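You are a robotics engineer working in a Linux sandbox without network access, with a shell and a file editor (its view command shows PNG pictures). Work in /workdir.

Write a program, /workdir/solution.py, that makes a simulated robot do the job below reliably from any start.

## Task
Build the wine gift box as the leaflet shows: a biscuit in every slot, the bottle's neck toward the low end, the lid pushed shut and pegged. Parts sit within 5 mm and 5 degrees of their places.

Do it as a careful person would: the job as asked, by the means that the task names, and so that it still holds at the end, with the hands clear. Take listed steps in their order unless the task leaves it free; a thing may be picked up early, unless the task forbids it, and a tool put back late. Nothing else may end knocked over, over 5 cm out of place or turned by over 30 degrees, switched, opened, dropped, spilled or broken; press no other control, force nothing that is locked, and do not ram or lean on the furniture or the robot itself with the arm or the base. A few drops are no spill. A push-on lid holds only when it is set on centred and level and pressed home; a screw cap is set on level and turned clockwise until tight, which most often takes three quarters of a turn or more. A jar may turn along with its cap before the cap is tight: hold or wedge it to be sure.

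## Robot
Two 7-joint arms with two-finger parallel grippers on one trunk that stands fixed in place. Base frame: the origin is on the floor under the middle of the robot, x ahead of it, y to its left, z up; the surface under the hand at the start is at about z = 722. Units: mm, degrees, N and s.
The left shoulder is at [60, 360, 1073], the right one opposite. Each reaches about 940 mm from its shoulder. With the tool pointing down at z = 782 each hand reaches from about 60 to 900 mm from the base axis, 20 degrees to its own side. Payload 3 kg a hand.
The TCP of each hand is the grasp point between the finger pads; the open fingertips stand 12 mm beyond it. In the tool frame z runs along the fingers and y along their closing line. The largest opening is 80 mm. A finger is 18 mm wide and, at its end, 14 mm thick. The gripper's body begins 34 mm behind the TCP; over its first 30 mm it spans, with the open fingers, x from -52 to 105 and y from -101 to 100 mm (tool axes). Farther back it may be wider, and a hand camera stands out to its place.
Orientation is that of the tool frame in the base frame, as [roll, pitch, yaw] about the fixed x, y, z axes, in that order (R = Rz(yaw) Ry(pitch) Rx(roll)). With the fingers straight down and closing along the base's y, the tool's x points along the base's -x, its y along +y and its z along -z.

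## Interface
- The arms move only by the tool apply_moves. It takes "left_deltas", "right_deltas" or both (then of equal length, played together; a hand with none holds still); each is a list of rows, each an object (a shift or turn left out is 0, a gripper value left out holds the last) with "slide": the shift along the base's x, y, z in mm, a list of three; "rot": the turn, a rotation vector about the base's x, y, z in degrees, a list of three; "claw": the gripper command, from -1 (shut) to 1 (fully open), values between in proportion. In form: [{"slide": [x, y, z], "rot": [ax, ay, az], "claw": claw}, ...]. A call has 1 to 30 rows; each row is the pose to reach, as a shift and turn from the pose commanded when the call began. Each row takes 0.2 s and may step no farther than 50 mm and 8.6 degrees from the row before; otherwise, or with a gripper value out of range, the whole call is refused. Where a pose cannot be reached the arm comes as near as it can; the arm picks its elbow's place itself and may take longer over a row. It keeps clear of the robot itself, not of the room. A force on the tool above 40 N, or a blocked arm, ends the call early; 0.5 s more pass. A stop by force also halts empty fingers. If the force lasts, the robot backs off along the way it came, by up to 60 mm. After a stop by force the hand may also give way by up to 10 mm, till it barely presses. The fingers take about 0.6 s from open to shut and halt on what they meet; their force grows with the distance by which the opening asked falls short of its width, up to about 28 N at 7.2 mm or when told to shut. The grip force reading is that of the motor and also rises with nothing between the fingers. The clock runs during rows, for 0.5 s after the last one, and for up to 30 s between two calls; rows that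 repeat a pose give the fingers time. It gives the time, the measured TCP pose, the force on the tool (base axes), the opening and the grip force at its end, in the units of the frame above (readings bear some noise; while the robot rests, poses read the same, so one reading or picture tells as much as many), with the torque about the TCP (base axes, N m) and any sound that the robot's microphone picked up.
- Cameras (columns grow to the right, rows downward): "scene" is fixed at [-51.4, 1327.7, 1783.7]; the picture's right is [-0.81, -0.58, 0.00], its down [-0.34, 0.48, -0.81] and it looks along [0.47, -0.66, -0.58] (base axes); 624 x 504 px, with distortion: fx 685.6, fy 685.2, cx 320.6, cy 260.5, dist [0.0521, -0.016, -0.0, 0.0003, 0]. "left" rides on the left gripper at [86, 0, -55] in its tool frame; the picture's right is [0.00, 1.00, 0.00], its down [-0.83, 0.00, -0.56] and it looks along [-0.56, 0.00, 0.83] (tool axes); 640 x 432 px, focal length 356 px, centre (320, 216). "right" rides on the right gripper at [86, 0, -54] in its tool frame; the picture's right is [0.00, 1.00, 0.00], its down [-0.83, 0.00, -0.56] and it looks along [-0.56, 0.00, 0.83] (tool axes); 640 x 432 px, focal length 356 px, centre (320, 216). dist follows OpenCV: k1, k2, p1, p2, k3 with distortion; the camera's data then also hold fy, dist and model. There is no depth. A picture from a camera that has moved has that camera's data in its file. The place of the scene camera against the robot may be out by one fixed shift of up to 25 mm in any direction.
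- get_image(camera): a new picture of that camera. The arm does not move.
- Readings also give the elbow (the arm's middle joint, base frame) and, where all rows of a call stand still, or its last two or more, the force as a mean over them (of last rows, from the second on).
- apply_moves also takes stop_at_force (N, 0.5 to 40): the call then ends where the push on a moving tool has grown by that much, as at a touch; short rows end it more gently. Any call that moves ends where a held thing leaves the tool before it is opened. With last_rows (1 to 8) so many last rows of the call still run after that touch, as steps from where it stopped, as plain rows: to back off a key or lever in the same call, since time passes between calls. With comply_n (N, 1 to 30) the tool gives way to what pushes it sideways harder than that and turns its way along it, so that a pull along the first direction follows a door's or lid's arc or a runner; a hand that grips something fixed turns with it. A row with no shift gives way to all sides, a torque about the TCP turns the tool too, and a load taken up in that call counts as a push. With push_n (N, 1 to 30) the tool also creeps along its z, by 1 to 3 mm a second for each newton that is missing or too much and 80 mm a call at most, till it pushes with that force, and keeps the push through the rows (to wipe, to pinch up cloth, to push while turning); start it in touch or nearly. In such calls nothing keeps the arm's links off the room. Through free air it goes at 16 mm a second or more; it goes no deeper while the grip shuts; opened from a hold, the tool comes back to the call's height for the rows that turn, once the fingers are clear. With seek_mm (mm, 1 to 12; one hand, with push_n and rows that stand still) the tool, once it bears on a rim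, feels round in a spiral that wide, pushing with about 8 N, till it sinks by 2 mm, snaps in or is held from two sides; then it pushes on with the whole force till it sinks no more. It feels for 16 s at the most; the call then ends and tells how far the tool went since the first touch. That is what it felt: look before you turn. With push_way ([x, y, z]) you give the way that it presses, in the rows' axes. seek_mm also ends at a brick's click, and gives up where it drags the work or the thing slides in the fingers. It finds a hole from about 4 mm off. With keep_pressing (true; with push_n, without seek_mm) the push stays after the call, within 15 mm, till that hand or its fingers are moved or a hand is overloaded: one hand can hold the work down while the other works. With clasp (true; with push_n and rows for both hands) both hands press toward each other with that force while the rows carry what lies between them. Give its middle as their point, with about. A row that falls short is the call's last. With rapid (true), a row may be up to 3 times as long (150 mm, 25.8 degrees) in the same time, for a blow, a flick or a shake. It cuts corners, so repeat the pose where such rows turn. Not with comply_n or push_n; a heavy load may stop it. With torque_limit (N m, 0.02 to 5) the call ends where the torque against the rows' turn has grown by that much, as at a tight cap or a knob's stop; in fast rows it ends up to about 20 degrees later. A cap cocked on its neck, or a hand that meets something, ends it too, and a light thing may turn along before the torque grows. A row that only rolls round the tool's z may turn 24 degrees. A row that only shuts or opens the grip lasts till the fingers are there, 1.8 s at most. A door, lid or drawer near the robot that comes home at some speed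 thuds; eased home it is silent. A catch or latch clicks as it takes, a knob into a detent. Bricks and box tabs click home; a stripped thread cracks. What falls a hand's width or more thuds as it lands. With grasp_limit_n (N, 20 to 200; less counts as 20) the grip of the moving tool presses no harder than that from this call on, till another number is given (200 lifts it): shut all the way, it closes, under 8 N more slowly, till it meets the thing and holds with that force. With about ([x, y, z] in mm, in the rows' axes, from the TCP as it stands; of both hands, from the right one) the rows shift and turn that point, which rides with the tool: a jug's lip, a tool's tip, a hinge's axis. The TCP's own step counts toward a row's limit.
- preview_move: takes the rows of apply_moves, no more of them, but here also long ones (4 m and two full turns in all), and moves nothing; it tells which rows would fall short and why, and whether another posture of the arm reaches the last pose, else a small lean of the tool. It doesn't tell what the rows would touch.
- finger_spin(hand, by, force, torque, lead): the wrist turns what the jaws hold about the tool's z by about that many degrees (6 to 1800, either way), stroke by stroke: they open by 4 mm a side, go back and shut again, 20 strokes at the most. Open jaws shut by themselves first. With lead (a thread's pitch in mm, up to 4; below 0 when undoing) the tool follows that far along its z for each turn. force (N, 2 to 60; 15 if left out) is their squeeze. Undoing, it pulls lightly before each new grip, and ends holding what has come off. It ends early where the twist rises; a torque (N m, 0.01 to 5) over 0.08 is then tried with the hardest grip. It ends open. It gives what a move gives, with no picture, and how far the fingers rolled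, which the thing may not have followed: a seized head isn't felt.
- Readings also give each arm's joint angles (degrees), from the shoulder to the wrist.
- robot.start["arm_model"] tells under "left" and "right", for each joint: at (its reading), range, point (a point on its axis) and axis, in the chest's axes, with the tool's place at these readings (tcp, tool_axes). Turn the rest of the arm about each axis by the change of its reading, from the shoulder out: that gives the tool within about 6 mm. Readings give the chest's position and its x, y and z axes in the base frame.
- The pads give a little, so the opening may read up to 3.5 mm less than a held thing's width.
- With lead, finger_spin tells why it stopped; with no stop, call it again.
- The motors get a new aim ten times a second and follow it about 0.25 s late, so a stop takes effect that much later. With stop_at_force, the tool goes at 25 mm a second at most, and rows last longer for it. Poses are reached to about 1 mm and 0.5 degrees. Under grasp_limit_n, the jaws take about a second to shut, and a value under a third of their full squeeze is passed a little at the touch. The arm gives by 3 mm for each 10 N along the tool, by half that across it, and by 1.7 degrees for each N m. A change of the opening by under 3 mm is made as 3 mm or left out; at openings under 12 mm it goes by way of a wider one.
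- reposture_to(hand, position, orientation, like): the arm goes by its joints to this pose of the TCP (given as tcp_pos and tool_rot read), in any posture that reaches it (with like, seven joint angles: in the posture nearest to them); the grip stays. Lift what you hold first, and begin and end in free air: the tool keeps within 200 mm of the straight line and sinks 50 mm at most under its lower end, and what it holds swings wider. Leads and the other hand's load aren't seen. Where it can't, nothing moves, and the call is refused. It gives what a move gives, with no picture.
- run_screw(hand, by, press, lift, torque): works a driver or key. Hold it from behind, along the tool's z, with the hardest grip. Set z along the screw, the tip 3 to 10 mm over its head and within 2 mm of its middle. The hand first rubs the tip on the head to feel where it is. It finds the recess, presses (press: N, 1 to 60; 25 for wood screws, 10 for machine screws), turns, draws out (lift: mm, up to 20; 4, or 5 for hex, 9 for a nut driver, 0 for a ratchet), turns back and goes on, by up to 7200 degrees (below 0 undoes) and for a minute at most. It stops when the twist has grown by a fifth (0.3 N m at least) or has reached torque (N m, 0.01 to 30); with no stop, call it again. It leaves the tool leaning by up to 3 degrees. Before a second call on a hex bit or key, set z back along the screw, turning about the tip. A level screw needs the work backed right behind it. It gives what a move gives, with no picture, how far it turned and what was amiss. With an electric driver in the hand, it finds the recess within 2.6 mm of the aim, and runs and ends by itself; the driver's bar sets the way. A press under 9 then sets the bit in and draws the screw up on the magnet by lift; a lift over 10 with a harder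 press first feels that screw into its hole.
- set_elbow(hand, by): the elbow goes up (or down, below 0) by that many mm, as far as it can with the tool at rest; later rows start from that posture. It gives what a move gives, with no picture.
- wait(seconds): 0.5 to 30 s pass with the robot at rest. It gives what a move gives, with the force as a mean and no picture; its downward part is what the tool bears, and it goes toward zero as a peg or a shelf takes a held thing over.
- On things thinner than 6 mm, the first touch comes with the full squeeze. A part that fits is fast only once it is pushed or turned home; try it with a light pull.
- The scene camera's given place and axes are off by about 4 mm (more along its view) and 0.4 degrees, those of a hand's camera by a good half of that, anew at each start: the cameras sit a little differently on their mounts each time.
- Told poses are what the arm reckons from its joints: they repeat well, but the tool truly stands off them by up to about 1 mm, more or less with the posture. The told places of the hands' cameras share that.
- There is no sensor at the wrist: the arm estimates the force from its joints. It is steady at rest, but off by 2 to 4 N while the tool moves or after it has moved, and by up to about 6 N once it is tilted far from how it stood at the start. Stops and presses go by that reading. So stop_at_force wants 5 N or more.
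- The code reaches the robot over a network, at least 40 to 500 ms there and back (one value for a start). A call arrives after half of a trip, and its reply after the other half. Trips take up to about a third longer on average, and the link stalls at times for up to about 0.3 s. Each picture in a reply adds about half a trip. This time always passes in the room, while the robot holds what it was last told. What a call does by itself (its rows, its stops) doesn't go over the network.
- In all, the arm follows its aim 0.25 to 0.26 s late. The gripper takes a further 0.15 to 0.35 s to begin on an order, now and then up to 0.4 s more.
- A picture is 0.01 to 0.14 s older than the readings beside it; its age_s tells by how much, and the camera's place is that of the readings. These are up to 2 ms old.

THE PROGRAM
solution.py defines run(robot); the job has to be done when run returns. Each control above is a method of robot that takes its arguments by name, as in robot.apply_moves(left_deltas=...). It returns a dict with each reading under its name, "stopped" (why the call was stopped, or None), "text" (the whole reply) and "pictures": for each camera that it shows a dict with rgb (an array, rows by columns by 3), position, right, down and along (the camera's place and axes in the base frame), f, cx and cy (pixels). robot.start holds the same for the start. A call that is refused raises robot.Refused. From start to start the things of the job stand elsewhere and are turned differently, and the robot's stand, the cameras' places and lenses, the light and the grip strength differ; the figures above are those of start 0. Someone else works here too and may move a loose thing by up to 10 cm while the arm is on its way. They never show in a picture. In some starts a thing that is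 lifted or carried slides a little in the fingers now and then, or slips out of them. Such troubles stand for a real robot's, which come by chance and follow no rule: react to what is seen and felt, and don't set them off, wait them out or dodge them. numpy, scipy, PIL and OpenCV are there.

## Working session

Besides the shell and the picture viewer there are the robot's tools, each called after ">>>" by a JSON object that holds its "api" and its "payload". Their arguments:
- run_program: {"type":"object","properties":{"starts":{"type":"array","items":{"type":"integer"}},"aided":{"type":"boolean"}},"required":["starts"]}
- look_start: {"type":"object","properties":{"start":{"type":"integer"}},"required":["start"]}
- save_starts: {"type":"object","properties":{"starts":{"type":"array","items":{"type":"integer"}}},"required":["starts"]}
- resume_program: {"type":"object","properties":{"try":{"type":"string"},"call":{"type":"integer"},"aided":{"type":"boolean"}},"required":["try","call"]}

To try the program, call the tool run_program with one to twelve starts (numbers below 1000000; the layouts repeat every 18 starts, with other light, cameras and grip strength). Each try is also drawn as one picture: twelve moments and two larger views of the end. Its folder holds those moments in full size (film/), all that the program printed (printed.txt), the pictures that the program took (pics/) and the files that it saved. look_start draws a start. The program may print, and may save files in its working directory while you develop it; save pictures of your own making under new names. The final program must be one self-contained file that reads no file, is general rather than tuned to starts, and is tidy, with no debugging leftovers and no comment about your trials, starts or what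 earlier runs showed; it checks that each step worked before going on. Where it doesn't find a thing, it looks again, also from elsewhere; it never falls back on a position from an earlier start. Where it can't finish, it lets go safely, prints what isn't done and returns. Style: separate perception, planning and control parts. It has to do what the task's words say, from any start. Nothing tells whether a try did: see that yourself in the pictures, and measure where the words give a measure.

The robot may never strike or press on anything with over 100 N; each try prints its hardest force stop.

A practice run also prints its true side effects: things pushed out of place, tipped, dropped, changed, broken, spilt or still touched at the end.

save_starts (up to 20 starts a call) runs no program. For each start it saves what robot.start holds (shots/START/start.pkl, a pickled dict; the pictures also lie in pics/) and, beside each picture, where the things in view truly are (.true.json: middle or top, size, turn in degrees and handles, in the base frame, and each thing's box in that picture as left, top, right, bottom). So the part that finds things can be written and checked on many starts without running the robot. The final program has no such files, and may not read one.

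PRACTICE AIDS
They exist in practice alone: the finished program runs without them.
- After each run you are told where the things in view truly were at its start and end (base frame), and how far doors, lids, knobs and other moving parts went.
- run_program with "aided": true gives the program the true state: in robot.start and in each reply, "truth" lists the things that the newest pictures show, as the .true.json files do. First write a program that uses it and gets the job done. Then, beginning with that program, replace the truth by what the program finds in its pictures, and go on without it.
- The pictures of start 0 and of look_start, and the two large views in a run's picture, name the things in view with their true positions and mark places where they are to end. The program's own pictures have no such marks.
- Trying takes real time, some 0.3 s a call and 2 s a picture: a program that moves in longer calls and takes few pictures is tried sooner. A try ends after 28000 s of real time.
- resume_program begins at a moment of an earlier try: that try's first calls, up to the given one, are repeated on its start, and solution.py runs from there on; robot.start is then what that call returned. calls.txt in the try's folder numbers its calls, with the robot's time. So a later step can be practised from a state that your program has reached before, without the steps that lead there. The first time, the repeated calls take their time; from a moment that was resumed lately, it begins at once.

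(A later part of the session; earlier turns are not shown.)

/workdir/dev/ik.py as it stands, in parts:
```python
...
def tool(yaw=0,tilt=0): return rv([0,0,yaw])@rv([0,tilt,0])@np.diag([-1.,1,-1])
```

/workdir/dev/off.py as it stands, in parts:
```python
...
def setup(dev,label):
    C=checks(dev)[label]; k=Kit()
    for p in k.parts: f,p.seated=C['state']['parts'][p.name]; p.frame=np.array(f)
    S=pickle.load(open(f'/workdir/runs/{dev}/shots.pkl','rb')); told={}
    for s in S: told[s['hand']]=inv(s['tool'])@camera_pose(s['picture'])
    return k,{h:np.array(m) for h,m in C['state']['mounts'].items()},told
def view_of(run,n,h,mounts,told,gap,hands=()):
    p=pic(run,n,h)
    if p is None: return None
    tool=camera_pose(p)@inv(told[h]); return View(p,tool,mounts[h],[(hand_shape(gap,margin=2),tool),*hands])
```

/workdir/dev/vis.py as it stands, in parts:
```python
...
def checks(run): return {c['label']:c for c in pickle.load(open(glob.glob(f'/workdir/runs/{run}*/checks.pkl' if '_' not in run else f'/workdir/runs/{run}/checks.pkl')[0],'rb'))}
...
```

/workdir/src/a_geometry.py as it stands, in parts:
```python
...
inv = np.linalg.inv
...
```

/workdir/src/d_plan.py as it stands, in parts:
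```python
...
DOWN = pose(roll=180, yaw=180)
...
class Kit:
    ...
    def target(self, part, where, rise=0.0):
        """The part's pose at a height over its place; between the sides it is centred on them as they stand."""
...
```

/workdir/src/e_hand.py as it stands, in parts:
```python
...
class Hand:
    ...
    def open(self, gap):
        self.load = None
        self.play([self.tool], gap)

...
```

```bash
cd /workdir && cat src/g_fitting.py src/h_job.py
```

```text
# ======================================================================================
# Control: fitting a held part
# ======================================================================================

HOVER, PAST_GATE = 5.0, 5.0
EAR_SLIDE = [(-2.5, 1.7, 6), (0.7, 1.7, 6), (2.5, -1.7, 6), (4, 0.3, 5), (7, 0, 0)]     # depth, shift aside, tilt
DODGES = [(0, 0), *((0.27 * np.sqrt(k) * np.cos(2.4 * k), 0.27 * np.sqrt(k) * np.sin(2.4 * k)) for k in range(24))]


class Insertion:
    """Takes the part in a hand to its place and lowers it in, past each rim or slot, measuring as it goes."""

    def __init__(self, arms, hand, where):
        self.arms, self.kit, self.hand, self.part, self.where = arms, arms.kit, hand, hand.load, where
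        self.anchor = None      # the base's pose, as seen from over the place
        self.watched = False    # whether the right camera looks on
        self.sight = None       # that camera's pose in the base's frame
        self.smooth = True      # whether the part went all the way down

    def run(self):
        """Returns whether the part is seen in its place afterwards."""
        if self.where.gates:
            self.approach()
            for gate in self.where.gates:
                self.pass_gate(gate)
            self.let_go()
        else:
            self.set_down()
        seen = self.see_result()
        for _ in range(2):
            if seen and self.part in self.kit.yokes and self.kit.heights(self.part, self.where).max() > 4:
                self.press_down()
                seen = self.see_result()
        self.arms.retire(self.arms.right)
        return seen and self.smooth and self.kit.in_place(self.part, self.where)

    def tool_at(self, rise, dodge=(0, 0)):
        return self.kit.target(self.part, self.where, rise) @ pose(*dodge) @ inv(self.hand.hold)

    def lowest(self):
        """The height over its place down to which the hand can take the part."""
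        points = place(self.tool_at(0), hand_shape(self.part.letting_go).hull())
        return max(self.where.release, 1 - headroom(points, self.kit.bodies(self.part), -1.5))

    def set_down(self):
        """Lowers the part by feel onto a surface."""
        self.arms.travel(self.hand, self.tool_at(self.part.clearance))
        self.hand.touch(self.tool_at(-3), 20, 8)
        self.let_go()

    def let_go(self):
        self.hand.open(self.part.letting_go)
        self.part.frame = self.kit.target(self.part, self.where)
        self.hand.rise(50 + self.where.release)

    @property
    def blind(self):
        """Whether the held part hides its place from the hand's own camera."""
        return self.hand.load is self.kit.bottle

    def approach(self):
        """Brings the part over its place, which is looked for anew if it has been moved."""
        arms, base = self.arms, self.where.base
        for _ in range(3):
            arms.travel(self.hand, self.tool_at(self.where.gates[0] + self.part.clearance))
            if self.blind or arms.recognise(base, arms.look(self.hand)):
                self.anchor = base.frame
                if self.where.watched:
                    self.post_watch()
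                if not self.blind or self.sight is not None:
                    return
            arms.find(base)
        raise Mishap(f"the place of the {self.part.name} is not seen")

    def post_watch(self):
        """Points the right camera at the face of the part."""
        target = self.kit.target(self.part, self.where, self.where.gates[0] / 2 + 10)[:3, 3]
        across = heading(self.hand.tool @ DOWN)
        bearing = min((wrapped(across + turn) for turn in (-90, 90)), key=lambda angle: abs(angle - 55))
        bearing += np.clip(55 - bearing, -12, 55)
        self.watched = any(self.arms.face(self.arms.right, target, bearing + turn, 24, distance)
                           for distance in (290, 340) for turn in (0, -15))
        self.watch()

    def pass_gate(self, gate):
        """Tries the measured aim and then small dodges round it; from the last gate the part goes on down."""
        for dodge in DODGES:
            self.aim(gate + HOVER, dodge)
            if self.lowest() > gate - PAST_GATE:
                raise Mishap(f"the {self.part.name} has slid too far in the fingers")
            if self.gets_past(gate, dodge) and (gate != self.where.gates[-1] or self.gets_home(dodge)):
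                return
        raise Mishap(f"the {self.part.name} does not go in")

    def shift_to(self, goal):
        """Goes up first, or down last and by feel."""
        hand = self.hand
        sinking = hand.tool[2, 3] > goal[2, 3] + 1.5
        level = (hand.tool if sinking else goal)[2, 3]
        hand.move(at_height(hand.tool, level), at_height(goal, level), speed=30, turn=15, rest=1)
        if sinking:
            hand.touch(goal, 25, 8)

    def aim(self, rise, dodge):
        self.shift_to(self.tool_at(rise, dodge))
        for _ in range(3):
            self.watch()
            miss = difference(self.hand.tool, self.tool_at(rise, dodge))
            log("   miss", miss)  #D
            self.shift_to(self.tool_at(rise, dodge))
            if norm(miss) < 3:
                break

    def gets_past(self, gate, dodge):
        """A part that is caught either stops the hand or turns between the fingers."""
        if self.part in self.kit.yokes and gate < RIM_Z:
            short = self.slide_ears_in(gate, dodge)
        else:
            short = self.hand.touch(self.tool_at(gate - PAST_GATE, dodge), 12, 8)
        at = offset(self.kit.target(self.part, self.where, gate), self.part.frame)  #D
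        if short < 2.5 and self.watched:
            self.watch()
        through = short < 2.5 and self.kit.heights(self.part, self.where).max() < gate - 2
        log("   attempt", self.part.name.replace(" ", "_"), gate, int(through), *at.round(2), round(short, 1), *(self.kit.heights(self.part, self.where) - gate).round(1), *np.round(dodge, 2), *np.round([(lambda f, n: f[1] - n[1])(*self.kit.walls(self.where.frame[0, 3], 90))] if self.kit.sides[1].seated else [0], 2))  #D
        return through

    def slide_ears_in(self, gate, dodge):
        """Dips one edge of a yoke's ears into the grooves and slides it along till the other edge drops in, too."""
        def tool_at(depth, aside, tilt):
            ears = self.kit.target(self.part, self.where, gate - depth) @ pose(dodge[0], dodge[1] + aside, EAR_Z, tilt)
            return ears @ pose(z=-EAR_Z) @ inv(self.hand.hold)

        self.hand.move(tool_at(*EAR_SLIDE[0]), speed=20, turn=12, rest=1)
        *via, goal = (tool_at(*stage) for stage in EAR_SLIDE[1:])
        return self.hand.touch(goal, 4, 13, via)

    def gets_home(self, dodge):
        goal = self.tool_at(self.lowest() or -1.5, np.add(dodge, (0, self.where.snug)))
        short = self.hand.touch(goal, 15, 8)
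        log("   short", round(short, 1), "lowest", round(self.lowest(), 1))  #D
        self.smooth = short < 4.5
        return self.smooth or not self.watched

    def press_down(self):
        """Presses the shut fingers on the higher horn of a yoke that has jammed in its grooves."""
        kit, hand = self.kit, self.hand
        horn = 35 * np.sign(np.subtract(*kit.heights(self.part, self.where)))
        goal = kit.target(self.part, self.where) @ tool_pose(horn, 0, LOWEST_IN_BOX)
        goal = min((goal, goal @ pose(yaw=180)), key=lambda tool: norm(difference(hand.tool, tool)))
        hand.move(at_height(goal, hand.tool[2, 3]), speed=60, gap=0, rest=3)
        hand.touch(goal, 25, 10)
        hand.rise(50 + self.where.release)
        hand.open(self.part.letting_go)

    def see_base(self):
        """Measures what the part is put on; returns the pictures, the right camera's last."""
        arms, base = self.arms, self.where.base
        views = [arms.look(arms.left)]
        self.kit.relocate(base, self.anchor)
        if not self.blind and not arms.refit(base, views, (1.5, 1.5, 0.5, 0, 0, 0.5), 0.6):
            arms.refit(base, views, (5, 5, 1.5, 0, 0, 2), 0.7)
            self.anchor = base.frame
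        if self.watched:
            view = arms.look(arms.right)
            if self.sight is not None:
                view.mount = inv(view.tool) @ base.frame @ self.sight
            if (self.sight is not None and arms.register(view, base, 1.2)) or arms.register(view, base, 3.5):
                self.sight = inv(base.frame) @ view.camera
                views.append(view)
        return views

    def watch(self):
        """Measures the held part against its place. Between the pads it may slide and turn, but not move aside."""
        kit, hand, part, base = self.kit, self.hand, self.part, self.where.base
        views, others, pads = self.see_base(), kit.bodies(part), inv(hand.hold)
        if part in (*kit.ends, *kit.yokes):
            self.arms.refit_sides(views)
        if len(views) == 1:
            fit = fit_shape(views, part.shape, part.frame, (1.5, 0, 1, 0, 0.5, 0), others, pads)
        else:
            turned = [hand.actual @ pose(pitch=pitch) @ hand.hold for pitch in (0, -8, 8, -16, 16)]
            fit = track(views, part.shape, part.frame, (3, 0, 3, 0, 4, 0), turned, (12, 0, 14, 0, 5, 0), others, pads)
        log("   held", offset(hand.actual, fit.frame @ pads), f"{fit.matched:.0f}/{fit.visible}"); truth(part.name.split()[-1])  #D
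        if fit.good(0.4):
            part.frame, hand.hold = fit.frame, inv(hand.actual) @ fit.frame
        fit = fit_shape(views[1:], part.shape, part.frame, (1.5, 1, 1.5, 0, 0, 0), others, inv(hand.hold))
        if fit.good(0.6):
            aside = offset(hand.actual, fit.frame @ inv(hand.hold))[1]
            log("   aside", round(aside, 2))  #D
            kit.relocate(base, moved(base.frame, -aside * hand.actual[:3, 1]))

    def see_result(self):
        """Measures where the part has come to rest; returns whether it is seen there."""
        kit, part = self.kit, self.part
        views = self.see_base() if self.where.gates else [self.arms.look(self.hand)]
        goal = kit.target(part, self.where)
        spread = np.array([4, 3, 4, 2, 2, 2 * (part is not kit.peg)])
        jammed = [goal @ pose(z=9, pitch=pitch) for pitch in (-5, 0, 5) if part in kit.yokes]
        fit = track(views, part.shape, goal, 0.4 * spread, [goal, *jammed], 1.5 * spread, kit.bodies(part))
        show("seated " + part.name, fit, goal); truth(part.name.split()[-1])  #D
        part.frame = fit.frame if fit.good(0.4, 6) else goal
        return fit.good(0.4, 6)


class LidFeed:
    """Feeds the lid in the right hand into the sides' grooves, while the left hand backs the sides."""

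    def __init__(self, arms, hand, where):
        self.arms, self.kit, self.hand, self.where = arms, arms.kit, hand, where

    def lid_at(self, depth, dodge=(0, 0)):
        """The lid's pose with its front edge this far past the sides' ends."""
        far, near = self.kit.walls(HALF_LENGTH, GROOVE_Z[0])
        x = max(far[0], near[0]) + LID_HALF_LENGTH - depth
        return self.kit.bottom.frame @ pose(x, (far[1] + near[1]) / 2 + dodge[0], GROOVE_Z[0] + 0.6 + dodge[1])

    def run(self):
        """Returns whether the lid is seen in its grooves afterwards."""
        arms, hand, lid = self.arms, self.hand, self.kit.lid
        arms.travel(hand, self.lid_at(-20) @ inv(hand.hold))
        for _ in range(4):
            self.aim()
            arms.brace(-1)
            fed = any(self.enter(dodge) for dodge in DODGES[:9]) and self.slide(LID_STARTED) < 18
            if not fed:
                self.slide(-8)
            arms.unbrace()
            if fed:
                arms.retire(arms.left)
                hand.open(lid.opening)
                hand.rise(50)
                arms.retire(hand)
                arms.see_lid()
                return self.kit.in_place(lid, self.where)
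        self.slide(-30)
        raise Mishap("the lid does not go into its grooves")

    def aim(self):
        hand = self.hand
        for _ in range(3):
            self.arms.see_lid()
            hand.hold = inv(hand.actual) @ self.kit.lid.frame
            goal = self.lid_at(-8) @ inv(hand.hold)
            miss = difference(hand.tool, goal)
            log("   miss", miss)  #D
            hand.move(goal, speed=20, turn=5, rest=2)
            if norm(miss) < 2.5:
                break

    def enter(self, dodge):
        """One try at the mouth of the grooves; the lid is drawn back if it meets anything."""
        hand, front = self.hand, -LID_HALF_LENGTH * X
        outward = self.kit.bottom.frame[:3, 0]
        hand.steer(place(hand.hold, front), place(self.lid_at(-2, dodge), front))
        outside = hand.tool
        log("   lid attempt", place(inv(self.lid_at(0)) @ self.kit.lid.frame, front) - front, offset(self.lid_at(0), self.kit.lid.frame)[3:])  #D
        if hand.touch(moved(outside, -14 * outward), 10, 8) < 3:
            return True
        hand.move(moved(outside, 3 * outward), speed=30, rest=2)
        return False

    def slide(self, depth):
        """Slides the lid bit by bit, giving way to the grooves each time; returns how far it stays from this depth."""
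        hand, lid = self.hand, self.kit.lid
        for _ in range(8):
            rest = offset(lid.frame, self.lid_at(depth))[0]
            if abs(rest) < 3:
                break
            hand.touch(moved(hand.eased, np.clip(rest, -27, 27) * self.kit.bottom.frame[:3, 0]), 25, 12)
        return abs(offset(lid.frame, self.lid_at(depth))[0])


# ======================================================================================
# Control: the job
# ======================================================================================

class Job(Arms):
    def choose_grip(self, hand, part, places):
        """The best grip that is clear and in reach both here and at one of the places, and that place."""
        for where, frame, grip in islice(self.kit.grips(hand.name, part, places), 40):
            taking, leaving = frame @ grip, self.kit.target(part, where, where.release) @ grip
            above = [moved(tool, 100 * Z) for tool in (taking, leaving)]
            if hand.reaches([*crossing(hand.tool, above[0])[1:], taking, *crossing(*above), leaving]):
                part.frame = frame
                return grip, where
        raise Mishap(f"there is no way to take the {part.name}")

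    def line_up(self, hand, part, grip):
        """Measures a part from just above its grip; returns whether it is there."""
        for _ in range(3):
            guess = part.frame
            self.travel(hand, moved(guess @ grip, 35 * Z), gap=part.opening)
            view = self.look(hand)
            hand.mount = view.mount = centred_on_fingers(view, hand.gap)
            spread = (5, 5, 1.5, 0, 0, 0 if part.shape is PEG else 3)
            if not (self.refit(part, [view], spread) or self.refit(part, [view.tinted()], spread, 0.6)):
                return False
            if norm(offset(guess, part.frame)) < 3.5:
                break
        return True

    def grasp(self, hand, part, grip):
        """Shuts the fingers on a part; returns whether they hold it."""
        goal = part.frame @ grip
        hand.move(moved(goal, 16 * Z), speed=80)
        there = hand.touch(goal, 25, 12) < 2
        if there and part.fallen:
            hand.touch(moved(goal, -3 * Z), 10, 8)
            hand.move(at_height(hand.tool, hand.actual[2, 3]), speed=20, rest=1)
        if there and hand.close_on(part, grip):
            return True
        hand.open(part.opening)
        hand.move(moved(goal, 40 * Z), speed=60)
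        return False

    def pick(self, hand, part, places):
        """Takes a part up with a grip that suits one of the places; returns that place."""
        self.retire(self.right if hand is self.left else self.left)
        grip, where = self.choose_grip(hand, part, places)
        log("grip", part.name, v6(part.frame @ grip @ DOWN), v6(where.base.frame @ where.frame @ grip @ DOWN))  #D
        if not (self.line_up(hand, part, grip) and self.grasp(hand, part, grip)):
            raise Mishap(f"the {part.name} is not where it was thought to be")
        part.seated = False
        hand.rise(25, speed=45)
        return where

    def stand_up(self, hand, part):
        """Stands a fallen part on top of a side, from where it can be taken as usual."""
        Insertion(self, hand, self.pick(hand, part, self.kit.perches(part))).set_down()
        part.frame = part.frame @ part.stance.upright
        self.find(part)

    def empty(self, hand):
        """Sets down what a hand still holds, and lifts it clear."""
        if hand.load:
            Insertion(self, hand, self.kit.shelf(hand.load, hand.taken_from)).set_down()
        else:
            hand.rise(30)

    def put(self, part, where, hand=None, fitting=Insertion):
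        """Takes a part to a place. After a mishap it is looked for, and taken again from where it has come to be."""
        kit, hand = self.kit, hand or self.left
        resting = part.frame
        for attempt in range(6):
            try:
                if attempt:
                    self.empty(hand)
                    if part in kit.biscuits:
                        self.pull_bottom()
                    self.find(part, [resting, kit.target(part, where)])
                    self.make_room(hand, part, where)
                    resting = part.frame
                if part.fallen:
                    self.stand_up(hand, part)
                    resting = part.frame
                if kit.in_place(part, where) or fitting(self, hand, self.pick(hand, part, [where])).run():
                    return kit.settle(part, where)
                say(f"Trying again: the {part.name} is not seen in its place.")
            except Mishap as mishap:
                say(f"Trying again: {mishap}.")
        raise Trouble(f"the {part.name} could not be put in its place")

    def set_aside(self, part):
        self.put(part, self.kit.shelf(part, part.frame))

    def make_room(self, hand, part, where):
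        """Sets aside what keeps the hand from a part, which may have been leaning on it."""
        for other in self.kit.hindrances(hand.name, part, where):
            self.set_aside(other)
            self.find(part)

    def clear_the_way(self):
        """Puts the peg in its holder if it hinders, and sets the near side down where it leaves room for the hand."""
        kit = self.kit
        if kit.peg_in_the_way():
            self.put(kit.peg, kit.peg_holder)
        self.set_aside(kit.sides[1])

    def pull_bottom(self):
        """Draws the loose bottom near with the open fingers behind its far edge."""
        kit, hand, bottom = self.kit, self.left, self.kit.bottom
        hook = tool_pose(-12, HALF_WIDTH + 15, 3, 90, -15)
        for _ in range(3):
            if norm(kit.pull()) < 3:
                return
            self.travel(hand, moved(bottom.frame @ hook, 40 * Z), gap=80)
            if self.recognise(bottom, self.look(hand)):
                start, pull = bottom.frame @ hook, kit.pull()
                hand.move(moved(start, 15 * Z), speed=80)
                if hand.touch(start, 25, 12) < 3:
                    hand.touch(moved(start, pull + 6.5 * unit(pull)), 20, 15)
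                    kit.relocate(bottom, moved(bottom.frame, pull))
                hand.move(moved(hand.tool, -5 * unit(pull)), moved(hand.tool, 50 * Z - 5 * unit(pull)), speed=80)
            self.face(hand, bottom.frame[:3, 3], 0, 60, 200)
            if not self.recognise(bottom, self.look(hand)):
                self.find(bottom)

    def square_sides(self):
        """Pushes sides that have crept along the box back flush with the bottom; returns whether any had."""
        crept = np.array([wall[0] for wall in self.kit.walls(0, 0)])
        log("   crept", crept)  #D
        ways = [way for way in (-1, 1) if (way * crept).max() > 3]
        for way in ways:
            self.brace(way)
            self.unbrace()
        return bool(ways)

    def fill(self, part):
        """Puts a part between the sides."""
        self.square_sides()
        self.put(part, part.seat)

    def shut_lid(self):
        """Takes the started lid by its handle with the left hand, which reaches farther, and pushes it home."""
        kit, hand, lid = self.kit, self.left, self.kit.lid
        for attempt in range(5):
            out = kit.misfit(lid, lid.seat)[0]
            if abs(out) < 0.6 + 0.25 * attempt:
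                return kit.settle(lid, lid.seat)
            grips = (leaned(tool_pose(22, 0, 21, 180), lean) for lean in (0, 12, 25))
            grip = next((one for one in grips if hand.reaches(self.path(hand, hand.tool, lid.frame @ one))), None)
            if grip is None:
                break
            self.travel(hand, moved(lid.frame @ grip, 35 * Z), gap=lid.opening)
            if self.grasp(hand, lid, grip):
                with suppress(Mishap):
                    hand.touch(moved(hand.tool, -out * kit.bottom.frame[:3, 0]), 25, 12)
                hand.open(lid.opening)
                hand.rise(40)
            self.see_shut_lid()
            if attempt == 0 and self.square_sides():
                self.see_shut_lid()
        raise Trouble("the lid does not shut")

    def inspect(self):
        """Checks that the parts which show from above are still in their places on the finished box."""
        kit = self.kit
        views = list(islice(self.look_round(kit.lid.frame[:3, 3], 290), 3))
        for part in (*kit.sides, kit.ends[0], kit.lid, kit.peg):
            spread = (5, 3, 2, 1, 1, 0 if part is kit.peg else 1)
            if not (self.refit(part, views, spread, 0.3) and kit.in_place(part, part.seat)):
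                raise Trouble(f"the {part.name} is not seen in its place on the finished box")

    def steps(self):
        kit = self.kit
        return [("survey", self.survey), ("clear", self.clear_the_way), ("pull", self.pull_bottom),
                *((part.name, partial(self.put, part, part.seat)) for part in (*kit.biscuits, *kit.sides)),
                *((part.name, partial(self.fill, part)) for part in (*kit.ends, *kit.yokes, kit.bottle)),
                ("start lid", partial(self.put, kit.lid, kit.lid_started, self.right, LidFeed)),
                ("shut lid", self.shut_lid), ("peg", partial(self.put, kit.peg, kit.peg.seat)),
                ("last check", self.inspect)]

    def perform(self, step):
        """Does a step, anew if a hand is stopped on the way."""
        for _ in range(2):
            try:
                return step()
            except Mishap as mishap:
                say(f"Trying again: {mishap}.")
                self.stand_clear()
        step()

    def stand_clear(self):
        for hand in (self.left, self.right):
            with suppress(Trouble, hand.robot.Refused):
                if hand.load:
                    self.empty(hand)
                self.retire(hand)


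def run(robot):
    job = Job(robot)
    steps = job.steps()
    try:
        while steps:
            job.perform(steps[0][1])
            del steps[0]
        say("The box is built.")
    except (Trouble, robot.Refused) as trouble:
        say(f"Stopped: {trouble}. Not done: {', '.join(name for name, _ in steps)}.")
    job.stand_clear()
```

```bash
cd /workdir && ls -d */ | head -20; ls tries 2>/dev/null | tr '\n' ' ' | fold -w 200 | tail -12; for f in $(find . -name printed.txt | sort); do s=$(grep -h -E "slipped|Stopped|is built" $f | sed 's/Trying again: the //; s/ slipped out of the fingers.//; s/Not done.*//' | tr '\n' ';'); case "$s" in "The box is built.;"|"") ;; *) echo "$f: $s";; esac; done | cut -c1-220
```

```text
dev/
old/
pics/
runs/
shots/
src/
start0/
./runs/015_start2/printed.txt: trouble: the low end slipped out of the fingers;
./runs/017_start2/printed.txt: trouble: the tall end slipped out of the fingers;
./runs/019_start17/printed.txt: the neck yoke slipped out of the fingers;
./runs/019_start8/printed.txt: the biscuit 6 slipped out of the fingers;
./runs/020_start17/printed.txt: Stopped: there is no way to take the biscuit 6. ;
./runs/020_start2/printed.txt: Stopped: there is no way to take the biscuit 4. ;
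./runs/020_start7/printed.txt: Stopped: there is no way to take the biscuit 1. ;
./runs/020_start8/printed.txt: near side;The box is built.;
./runs/021_start17/printed.txt: Stopped: there is no way to take the bottle. ;
./runs/021_start7/printed.txt: Stopped: the lid does not shut. ;
./runs/023_start21/printed.txt: biscuit 1;Stopped: the peg could not be put in its place. ;
./runs/025_start29/printed.txt: far side;Stopped: the bottom was not found. ;
./runs/025_start31/printed.txt: Stopped: the bottom was not found. ;
./runs/025_start33/printed.txt: far side;low end;The box is built.;
./runs/025_start36/printed.txt: low end;The box is built.;
./runs/026_start38/printed.txt: near side;far side;near side;tall end;Stopped: the tall end was not found. ;
./runs/026_start39/printed.txt: bottle;lid;Stopped: there is no way to take the lid. ;
./runs/026_start40/printed.txt: near side;Stopped: the near side could not be put in its place. ;
./runs/026_start41/printed.txt: biscuit 1;biscuit 2;Stopped: there is no way to take the biscuit 2. ;
./runs/026_start42/printed.txt: biscuit 1;Stopped: there is no way to take the biscuit 1. ;
./runs/026_start43/printed.txt: tall end;Stopped: there is no way to take the bottle. ;
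./runs/026_start44/printed.txt: bottle;lid;Stopped: the lid was not found. ;
./runs/026_start45/printed.txt: tall end;low end;body yoke;neck yoke;bottle;lid;Stopped: there is no way to take the lid. ;
./runs/026_start46/printed.txt: near side;Stopped: there is no way to take the near side. ;
./runs/026_start47/printed.txt: tall end;low end;body yoke;neck yoke;bottle;lid;Stopped: there is no way to take the lid. ;
./runs/026_start48/printed.txt: tall end;low end;Stopped: there is no way to take the low end. ;
./runs/026_start49/printed.txt: bottle;Stopped: there is no way to take the bottle. ;
./runs/028_start50/printed.txt: biscuit 1;Stopped: the biscuit 1 could not be put in its place. ;
./runs/028_start51/printed.txt: biscuit 1;Stopped: the biscuit 1 could not be put in its place. ;
./runs/028_start52/printed.txt: biscuit 1;Stopped: the biscuit 1 could not be put in its place. ;
./runs/028_start53/printed.txt: biscuit 1;biscuit 2;Stopped: the biscuit 2 could not be put in its place. ;
./runs/028_start54/printed.txt: biscuit 1;biscuit 2;biscuit 3;biscuit 4;biscuit 5;biscuit 6;
./runs/028_start55/printed.txt: biscuit 1;biscuit 2;biscuit 3;biscuit 4;Stopped: the biscuit 5 could not be put in its place. ;
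./runs/029_start56/printed.txt: biscuit 1;biscuit 2;biscuit 3;biscuit 4;biscuit 5;biscuit 6;
./runs/029_start57/printed.txt: biscuit 1;biscuit 2;biscuit 3;biscuit 4;biscuit 5;Stopped: the biscuit 5 could not be put in its place. ;
./runs/029_start58/printed.txt: biscuit 1;biscuit 2;Stopped: the biscuit 2 could not be put in its place. ;
./runs/029_start59/printed.txt: biscuit 1;biscuit 2;biscuit 2;Stopped: the biscuit 2 could not be put in its place. ;
./runs/029_start60/printed.txt: biscuit 1;biscuit 2;biscuit 3;biscuit 4;biscuit 5;biscuit 6;
./runs/029_start61/printed.txt: biscuit 1;biscuit 2;biscuit 3;biscuit 4;biscuit 5;Stopped: the biscuit 5 could not be put in its place. ;
./runs/030_start62/printed.txt: near side;biscuit 6;tall end;bottle;peg;The box is built.;
./runs/030_start63/printed.txt: neck yoke;lid;lid;peg;The box is built.;
./runs/030_start64/printed.txt: far side;body yoke;lid;peg;The box is built.;
./runs/030_start65/printed.txt: low end;neck yoke;bottle;peg;The box is built.;
./runs/030_start66/printed.txt: neck yoke;neck yoke;lid;peg;The box is built.;
./runs/030_start67/printed.txt: near side;tall end;bottle;peg;The box is built.;
./runs/030_start68/printed.txt: near side;Stopped: the near side was not found. ;
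./runs/030_start69/printed.txt: biscuit 3;far side;body yoke;lid;peg;The box is built.;
./runs/030_start70/printed.txt: near side;Stopped: the near side could not be put in its place. ;
./runs/031_start71/printed.txt: biscuit 4;neck yoke;Stopped: the low end is not seen in its place on the finished box. ;
./runs/031_start72/printed.txt: Stopped: the low end is not seen in its place on the finished box. ;
./runs/031_start73/printed.txt: Stopped: the low end is not seen in its place on the finished box. ;
./runs/031_start74/printed.txt: biscuit 5;Stopped: the low end is not seen in its place on the finished box. ;
./runs/031_start75/printed.txt: Stopped: the low end is not seen in its place on the finished box. ;
./runs/031_start76/printed.txt: Stopped: the low end is not seen in its place on the finished box. ;
./runs/031_start77/printed.txt: low end;body yoke;body yoke;Stopped: the low end is not seen in its place on the finished box. ;
./runs/031_start78/printed.txt: Stopped: the low end is not seen in its place on the finished box. ;
./runs/031_start79/printed.txt: biscuit 3;Stopped: the biscuit 3 could not be put in its place. ;
./runs/031_start80/printed.txt: Stopped: the low end is not seen in its place on the finished box. ;
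./runs/032_start79/printed.txt: biscuit 4;The box is built.;
./runs/033_start59/printed.txt: Stopped: the biscuit 2 could not be put in its place. ;
./runs/035_start61/printed.txt: Stopped: the biscuit 5 could not be put in its place. ;
./runs/036_start106/printed.txt: low end;The box is built.;
./runs/036_start108/printed.txt: lid;The box is built.;
./runs/036_start109/printed.txt: biscuit 6;neck yoke;Stopped: the neck yoke could not be put in its place. ;
./runs/036_start111/printed.txt: near side;The box is built.;
```

```bash
cd /workdir && cat runs/036_start107/printed.txt | cut -c1-200 | head; ls runs/036_start107 runs/036_start107/pics | head -20; tail -5 runs/036_start107/calls.txt | cut -c1-250; cat dev/pm.py dev/off.py
```

```text
Trying again: the left hand was stopped: out of reach.
The box is built.
runs/036_start107:
calls.txt
film
film.png
pics
printed.txt
solution.py

runs/036_start107/pics:
000_left.json
000_left.png
000_right.json
000_right.png
000_scene.json
000_scene.png
004_left.json
004_left.png
006_left.json
006_left.png
010_left.json
649 1022.8 s get_image
650 1023.2 s preview_move
651 1027.4 s apply_moves
652 1027.4 s get_image
653 1031.6 s apply_moves
"""pm.py RUN 123l 124r ... -> /tmp/m.png"""
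import sys,cv2,numpy as np
r=sys.argv[1]; ims=[]
for a in sys.argv[2:]:
    im=cv2.imread(f"/workdir/runs/{r}/pics/{int(a[:-1]):03d}_{'left' if a[-1]=='l' else 'right'}.png"); cv2.putText(im,a,(5,20),0,0.6,(0,255,0),2); ims.append(im)
if len(ims)%2: ims.append(ims[0]*0)
cv2.imwrite('/tmp/m.png',np.vstack([np.hstack(ims[i:i+2]) for i in range(0,len(ims),2)]))
"""views of an unaided run from its pics, with mounts and kit state from a dev run of the same start"""
exec(open('/workdir/dev/vis2.py').read())
import json,os
def pic(run,n,h):
    b=f'/workdir/runs/{run}/pics/{n:03d}_{h}'
    if not os.path.exists(b+'.json'): return None
    p=json.load(open(b+'.json')); p['rgb']=cv2.imread(b+'.png')[...,::-1].copy(); return p
def setup(dev,label):
    C=checks(dev)[label]; k=Kit()
    for p in k.parts: f,p.seated=C['state']['parts'][p.name]; p.frame=np.array(f)
    S=pickle.load(open(f'/workdir/runs/{dev}/shots.pkl','rb')); told={}
    for s in S: told[s['hand']]=inv(s['tool'])@camera_pose(s['picture'])
    return k,{h:np.array(m) for h,m in C['state']['mounts'].items()},told
def view_of(run,n,h,mounts,told,gap,hands=()):
    p=pic(run,n,h)
    if p is None: return None
    tool=camera_pose(p)@inv(told[h]); return View(p,tool,mounts[h],[(hand_shape(gap,margin=2),tool),*hands])
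```

```bash
cd /workdir && sed -n '555,645p' runs/036_start107/calls.txt | awk '{printf "%s %s %s|", $1,$2,substr($4,1,5); for(i=5;i<=NF&&i<12;i++) printf "%s ", $i} END{print ""}' | cut -c1-2500; ls runs/036_start107/pics | grep png | awk -F_ '$1>=555' | tr '\n' ' '; python3 dev/pm.py 036_start107 566l 567r 580l 581r 2>&1 | tail -1
```

```text
555 883.6 get_i|556 884.1 get_i|557 885.8 apply|558 887.8 apply|559 889.1 apply|560 889.2 get_i|561 889.7 get_i|562 891.4 apply|563 893.4 apply|564 894.7 apply|565 894.8 get_i|566 895.2 get_i|567 896.9 apply|568 898.9 apply|569 898.9 get_i|570 899.5 get_i|571 901.4 apply|572 902.7 apply|573 902.8 get_i|574 903.3 get_i|575 904.9 apply|576 906.9 apply|577 908.3 apply|578 908.3 get_i|579 908.8 get_i|580 911.3 apply|581 918.0 apply|582 919.7 apply|583 921.7 apply|584 922.8 apply|585 924.8 apply|586 928.1 apply|587 928.2 previ|588 930.2 apply|589 930.3 get_i|590 930.4 previ|591 933.3 apply|592 933.3 get_i|593 942.7 previ|594 942.7 previ|595 942.8 previ|596 946.5 apply|597 946.5 get_i|598 947.5 apply|599 949.3 apply|600 950.6 apply|601 951.5 apply|602 952.7 apply|603 953.6 apply|604 955.4 apply|605 962.1 apply|606 963.7 apply|607 965.7 apply|608 966.9 apply|609 968.8 apply|610 969.0 previ|611 973.5 apply|612 973.6 get_i|613 973.8 previ|614 976.6 apply|615 976.7 get_i|616 979.5 previ|617 982.1 apply|618 982.2 get_i|619 983.2 apply|620 985.0 apply|621 986.1 apply|622 987.1 apply|623 988.8 apply|624 994.9 apply|625 995.0 get_i|626 995.9 previ|627 999.2 apply|628 999.3 get_i|629 999.8 get_i|630 1001.3 apply|631 1002.8 apply|632 1002.9 get_i|633 1003.4 get_i|634 1004.8 apply|635 1006.8 apply|636 1006.8 get_i|637 1007.3 get_i|638 1009.3 apply|639 1010.9 apply|640 1012.8 apply|641 1012.9 get_i|642 1013.4 get_i|643 1017.1 apply|644 1017.2 previ|645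 1019.7 apply|
556_left.png 564_left.png 567_left.png 568_right.png 571_left.png 572_right.png 575_left.png 576_right.png 579_left.png 580_right.png 583_left.png 584_right.png 586_left.png 587_right.png 590_left.png 591_right.png 595_left.png 596_right.png 600_left.png 601_right.png 605_left.png 606_right.png 610_left.png 611_right.png 615_left.png 616_right.png 619_left.png 620_right.png 624_left.png 625_right.png 629_left.png 630_right.png 640_left.png 643_left.png 648_left.png 664_left.png 667_left.png 670_left.png 677_left.png 680_left.png 682_right.png 685_left.png 686_right.png 689_left.png 690_right.png 694_left.png 695_right.png 699_left.png 702_left.png 705_left.png 
```

```bash
cd /workdir && python3 - <<'E'
import cv2,numpy as np
r='036_start107'
ims=[]
for n in (571,579,586,595,605,615,624,629):
    l=cv2.imread(f'runs/{r}/pics/{n}_left.png'); rr=cv2.imread(f'runs/{r}/pics/{n+1}_right.png')
    a=l[200:432,220:420]; b=cv2.resize(rr[130:246,270:370],None,fx=2,fy=2,interpolation=cv2.INTER_CUBIC)
    im=np.hstack([a,b]); cv2.putText(im,str(n),(5,20),0,0.6,(0,255,0),2); ims.append(im)
cv2.imwrite('/tmp/m.png',np.vstack([np.hstack(ims[:4]),np.hstack(ims[4:])]))
E
```

```text
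(no output)
```

View /tmp/m.png

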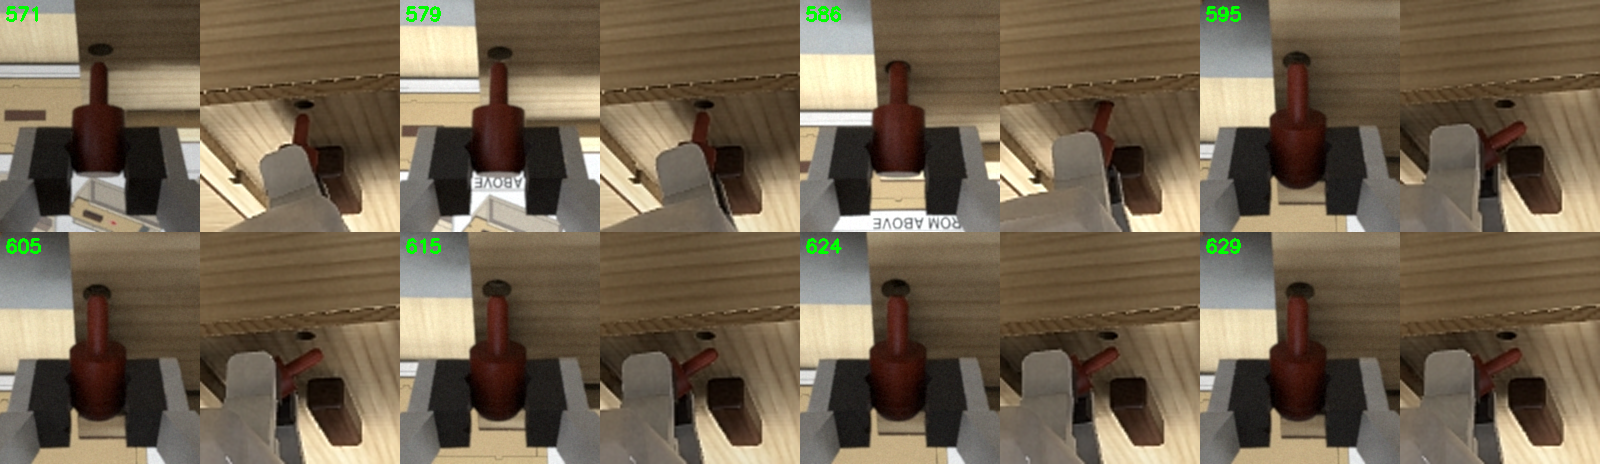

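```bash
cd /workdir && python3 - <<'E'
import cv2,numpy as np
r='036_start107'
ims=[]
for n in (575,579,583,586,590,595):
    l=cv2.imread(f'runs/{r}/pics/{n}_left.png'); rr=cv2.imread(f'runs/{r}/pics/{n+1}_right.png')
    a=cv2.resize(l[230:400,285:355],None,fx=2.4,fy=2.4,interpolation=cv2.INTER_CUBIC); b=cv2.resize(rr[150:235,290:360],None,fx=4.8,fy=4.8,interpolation=cv2.INTER_CUBIC)
    im=np.hstack([a,b]); im=np.clip(im*1.5,0,255).astype(np.uint8); cv2.putText(im,str(n),(5,20),0,0.6,(0,255,0),2); ims.append(im)
cv2.imwrite('/tmp/m.png',np.vstack([np.hstack(ims[:3]),np.hstack(ims[3:])]))
E
cat dev/vis2.py | head -40; grep -h "attempt peg" runs/03[017]*/printed.txt | awk '{print $4,$5,$6,$7,"|",$8,$9,"|",$11,$12}' | column -c 200 | head -20
```

```text
"""all sources + a Kit rebuilt from a stored picture"""
import sys,pickle,glob,time
for f in sorted(glob.glob('/workdir/src/*.py')): exec(compile(open(f).read(),f,'exec'))
_t=open('/workdir/dev/vis.py').read(); exec(_t[_t.index('np.set_print'):])
def show(what,fit,ref=None): print('  fit',what,v6(fit.frame),f'{fit.matched:.0f}/{fit.visible}')
def truth(*a): pass
def kit_of(run,i):
    V,S=views(run); k=Kit(); C=[c for c in checks(run).values() if c['call']<=S[i]['call']][-1]
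    for p in k.parts: p.frame=S[i]['frames'].get(p.name); p.seated=C['state']['parts'][p.name][1]
    return k,V,S
def true_of(S,i,name): return [(t['centre'],t['yaw'],t['tilt']) for t in S[i]['truth'] or [] if name in t['name']]
class Run:
    """lazy access to a dev run"""
    def __init__(s,run): s.S=pickle.load(open(f'/workdir/runs/{run}/shots.pkl','rb')); s.C=checks(run); s.L=open(f'/workdir/runs/{run}/log.txt').read().splitlines()
    def view(s,i): x=s.S[i]; return View(x['picture'],x['tool'],x['mount'],[(hand_shape(g,2),t) for g,t in x['hands']])
    def kit(s,i):
        k=Kit(); C=[c for c in s.C.values() if c['call']<=s.S[i]['call']][-1]
        for p in k.parts: p.frame=s.S[i]['frames'].get(p.name); p.seated=C['state']['parts'][p.name][1]
        return kbash: column: command not found
```

View /tmp/m.png

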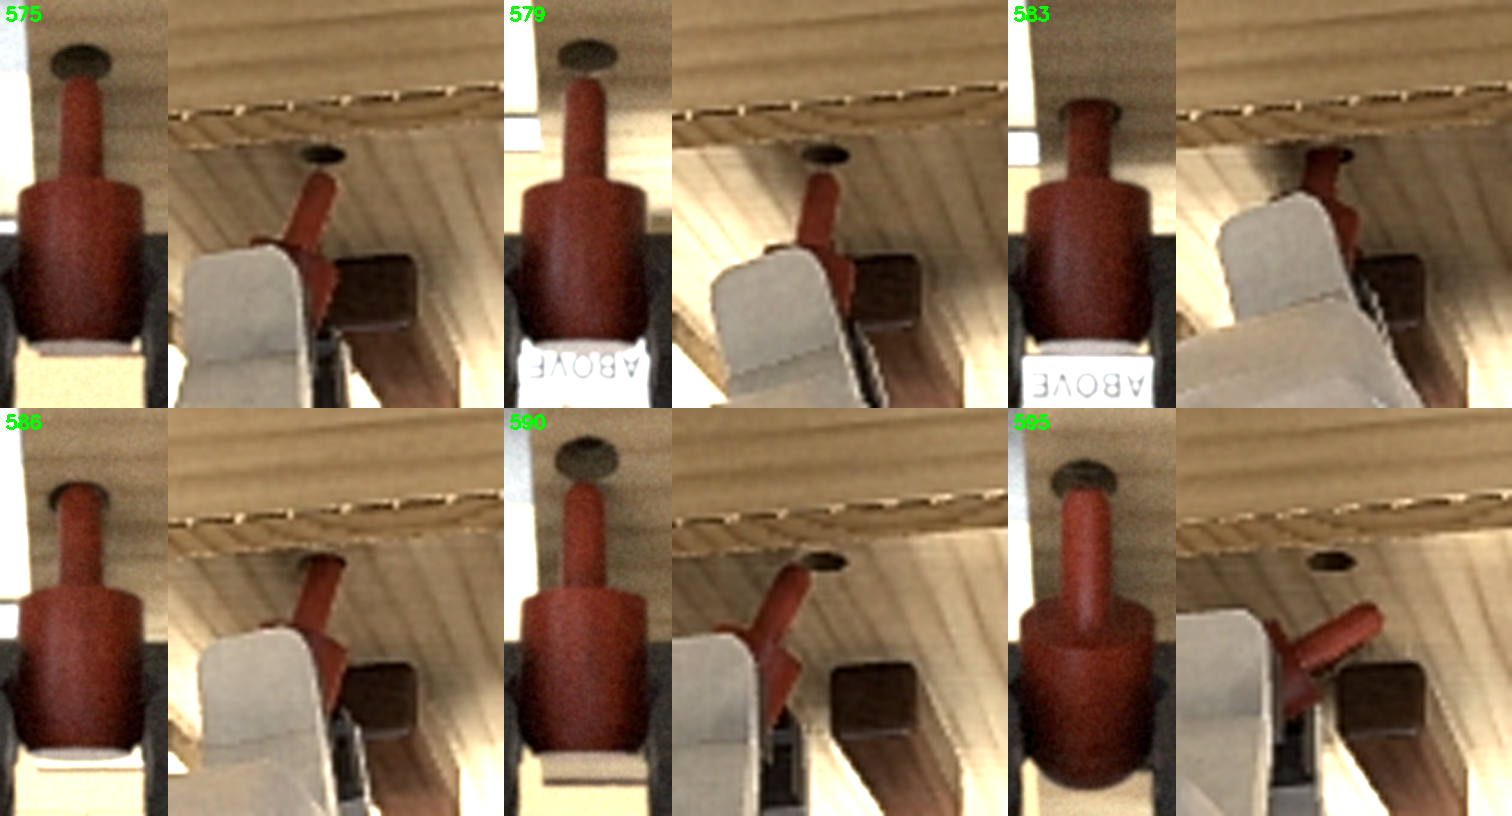

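```bash
cd /workdir && python3 - <<'E'
exec(open('/workdir/dev/off.py').read())
print(list(checks('037_start107').keys()))
k,mounts,told=setup('037_start107','peg')
r='036_start107'
ims=[]
for n in (556,564,567,571,575,579,583,586,590,595):
    v=view_of(r,n,'left',mounts,told,14)
    print(n, v6(inv(k.bottom.frame)@v.tool@DOWN), 'tool in peg seat', v6(inv(k.target(k.peg,k.peg.seat))@v.tool@DOWN))
for n in (556,564,567,571):
    l=cv2.imread(f'runs/{r}/pics/{n}_left.png'); ims.append(cv2.resize(l[200:432,240:400],None,fx=1.5,fy=1.5))
for n in (568,572):
    rr=cv2.imread(f'runs/{r}/pics/{n}_right.png'); ims.append(cv2.resize(rr[140:256,280:360],None,fx=3,fy=3,interpolation=cv2.INTER_CUBIC))
cv2.imwrite('/tmp/m.png',np.clip(np.hstack(ims)*1.4,0,255))
E
grep -h "attempt peg" runs/03[017]*/log.txt | awk '{printf "%s %s %s p%s s%s; ", $4,$5,$6,$9,$11} END{print ""}' | fold -w 220
```

```text
['survey', 'clear', 'pull', 'biscuit_1', 'biscuit_2', 'biscuit_3', 'biscuit_4', 'biscuit_5', 'biscuit_6', 'far_side', 'near_side', 'tall_end', 'low_end', 'body_yoke', 'neck_yoke', 'bottle', 'start_lid', 'shut_lid', 'peg', 'last_check']
556 [-159.62  -96.2    50.37   -0.1   -25.13   59.15] tool in peg seat [-96.2  295.12 -15.43  -0.1  -25.13 -30.85]
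564 [136.5   -0.73 127.76   0.16 -24.96  90.  ] tool in peg seat [ -0.73  -1.    61.96   0.16 -24.96  -0.  ]
567 [136.61  -0.63 127.87   0.15 -24.97  90.  ] tool in peg seat [ -0.63  -1.11  62.07   0.15 -24.97  -0.  ]
571 [136.17   2.41 119.19  -0.03 -17.74  90.1 ] tool in peg seat [  2.41  -0.67  53.39  -0.03 -17.74   0.1 ]
575 [135.67   9.05 117.     0.1   -4.87  90.23] tool in peg seat [ 9.05 -0.17 51.2   0.1  -4.87  0.23]
579 [136.43   3.67 118.46   0.01 -14.53  90.37] tool in peg seat [  3.67  -0.93  52.66   0.01 -14.53   0.37]
583 [136.12   3.52 109.43  -0.18 -15.17  90.42] tool in peg seat [  3.52  -0.62  43.63  -0.18 -15.17   0.42]
586 [135.7    6.19 113.13   0.17  -8.24  90.24] tool in peg seat [ 6.19 -0.2  47.33  0.17 -8.24  0.24]
590 [136.33  16.79 113.38  -0.26  -1.39  90.25] tool in peg seat [16.79 -0.83 47.58 -0.26 -1.39  0.25]
595 [135.41  15.63 109.22  -0.05  -0.88  90.26] tool in peg seat [15.63  0.09 43.42 -0.05 -0.88  0.26]
1 -0.33 -0.62 p0.09 s0.2; 1 0.28 0.05 p0.08 s-0.8; 1 -0.05 0.18 p-0.11 s0.7; 1 0.5 0.49 p0.1 s0.3; 1 -0.0 0.06 p0.11 s0.4; 1 0.18 -0.07 p0.06 s0.4; 1 0.48 0.24 p0.05 s0.7; 1 0.31 0.12 p0.29 s-0.4; 1 -0.34 0.43 p0.26 s-0.
7; 1 0.28 0.43 p0.33 s-0.3; 1 0.16 0.88 p0.02 s-0.5; 1 -1.22 0.59 p0.3 s-0.5; 1 -0.02 0.25 p0.04 s-0.5; 1 -0.51 1.25 p0.09 s-0.5; 1 -0.3 -0.65 p-0.38 s0.0; 1 0.77 0.76 p-0.26 s-0.5; 1 -1.23 0.51 p0.13 s-0.6; 1 0.48 -0.2 
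p0.13 s-0.5; 1 0.05 1.05 p-0.12 s-0.3; 1 -1.17 -0.55 p0.02 s-0.3; 1 0.53 -0.45 p0.3 s0.0; 1 -1.34 0.67 p0.1 s-0.9; 1 -0.44 -1.18 p0.0 s-0.9; 1 0.48 0.71 p0.15 s-0.9; 1 -1.41 -0.24 p-0.17 s-0.4; 1 0.63 -1.3 p-0.16 s0.9; 1
 0.15 0.85 p-0.33 s1.2; 1 -0.47 -0.34 p0.28 s-0.2; 1 1.37 0.46 p0.28 s-0.2; 1 0.36 0.03 p-0.2 s-0.3; 1 -0.22 0.63 p0.22 s0.7; 1 -0.26 -0.19 p-0.1 s0.2; 1 0.19 0.56 p0.09 s0.2; 1 -0.29 -0.4 p-0.1 s0.5; 1 0.35 0.01 p-0.12 
s0.7; 1 0.62 0.74 p-0.19 s0.0; 1 -0.25 -0.35 p-0.0 s-0.0; 1 0.11 0.15 p-0.01 s0.3; 1 0.18 0.35 p-0.31 s0.3; 1 0.02 -0.44 p0.17 s-0.6; 1 0.08 -0.29 p0.2 s0.1; [ WARN:0@0.556] global loadsave.cpp:1063 imwrite_ Unsupported depth image for selected encoder is fallbacked to CV_8U.
```

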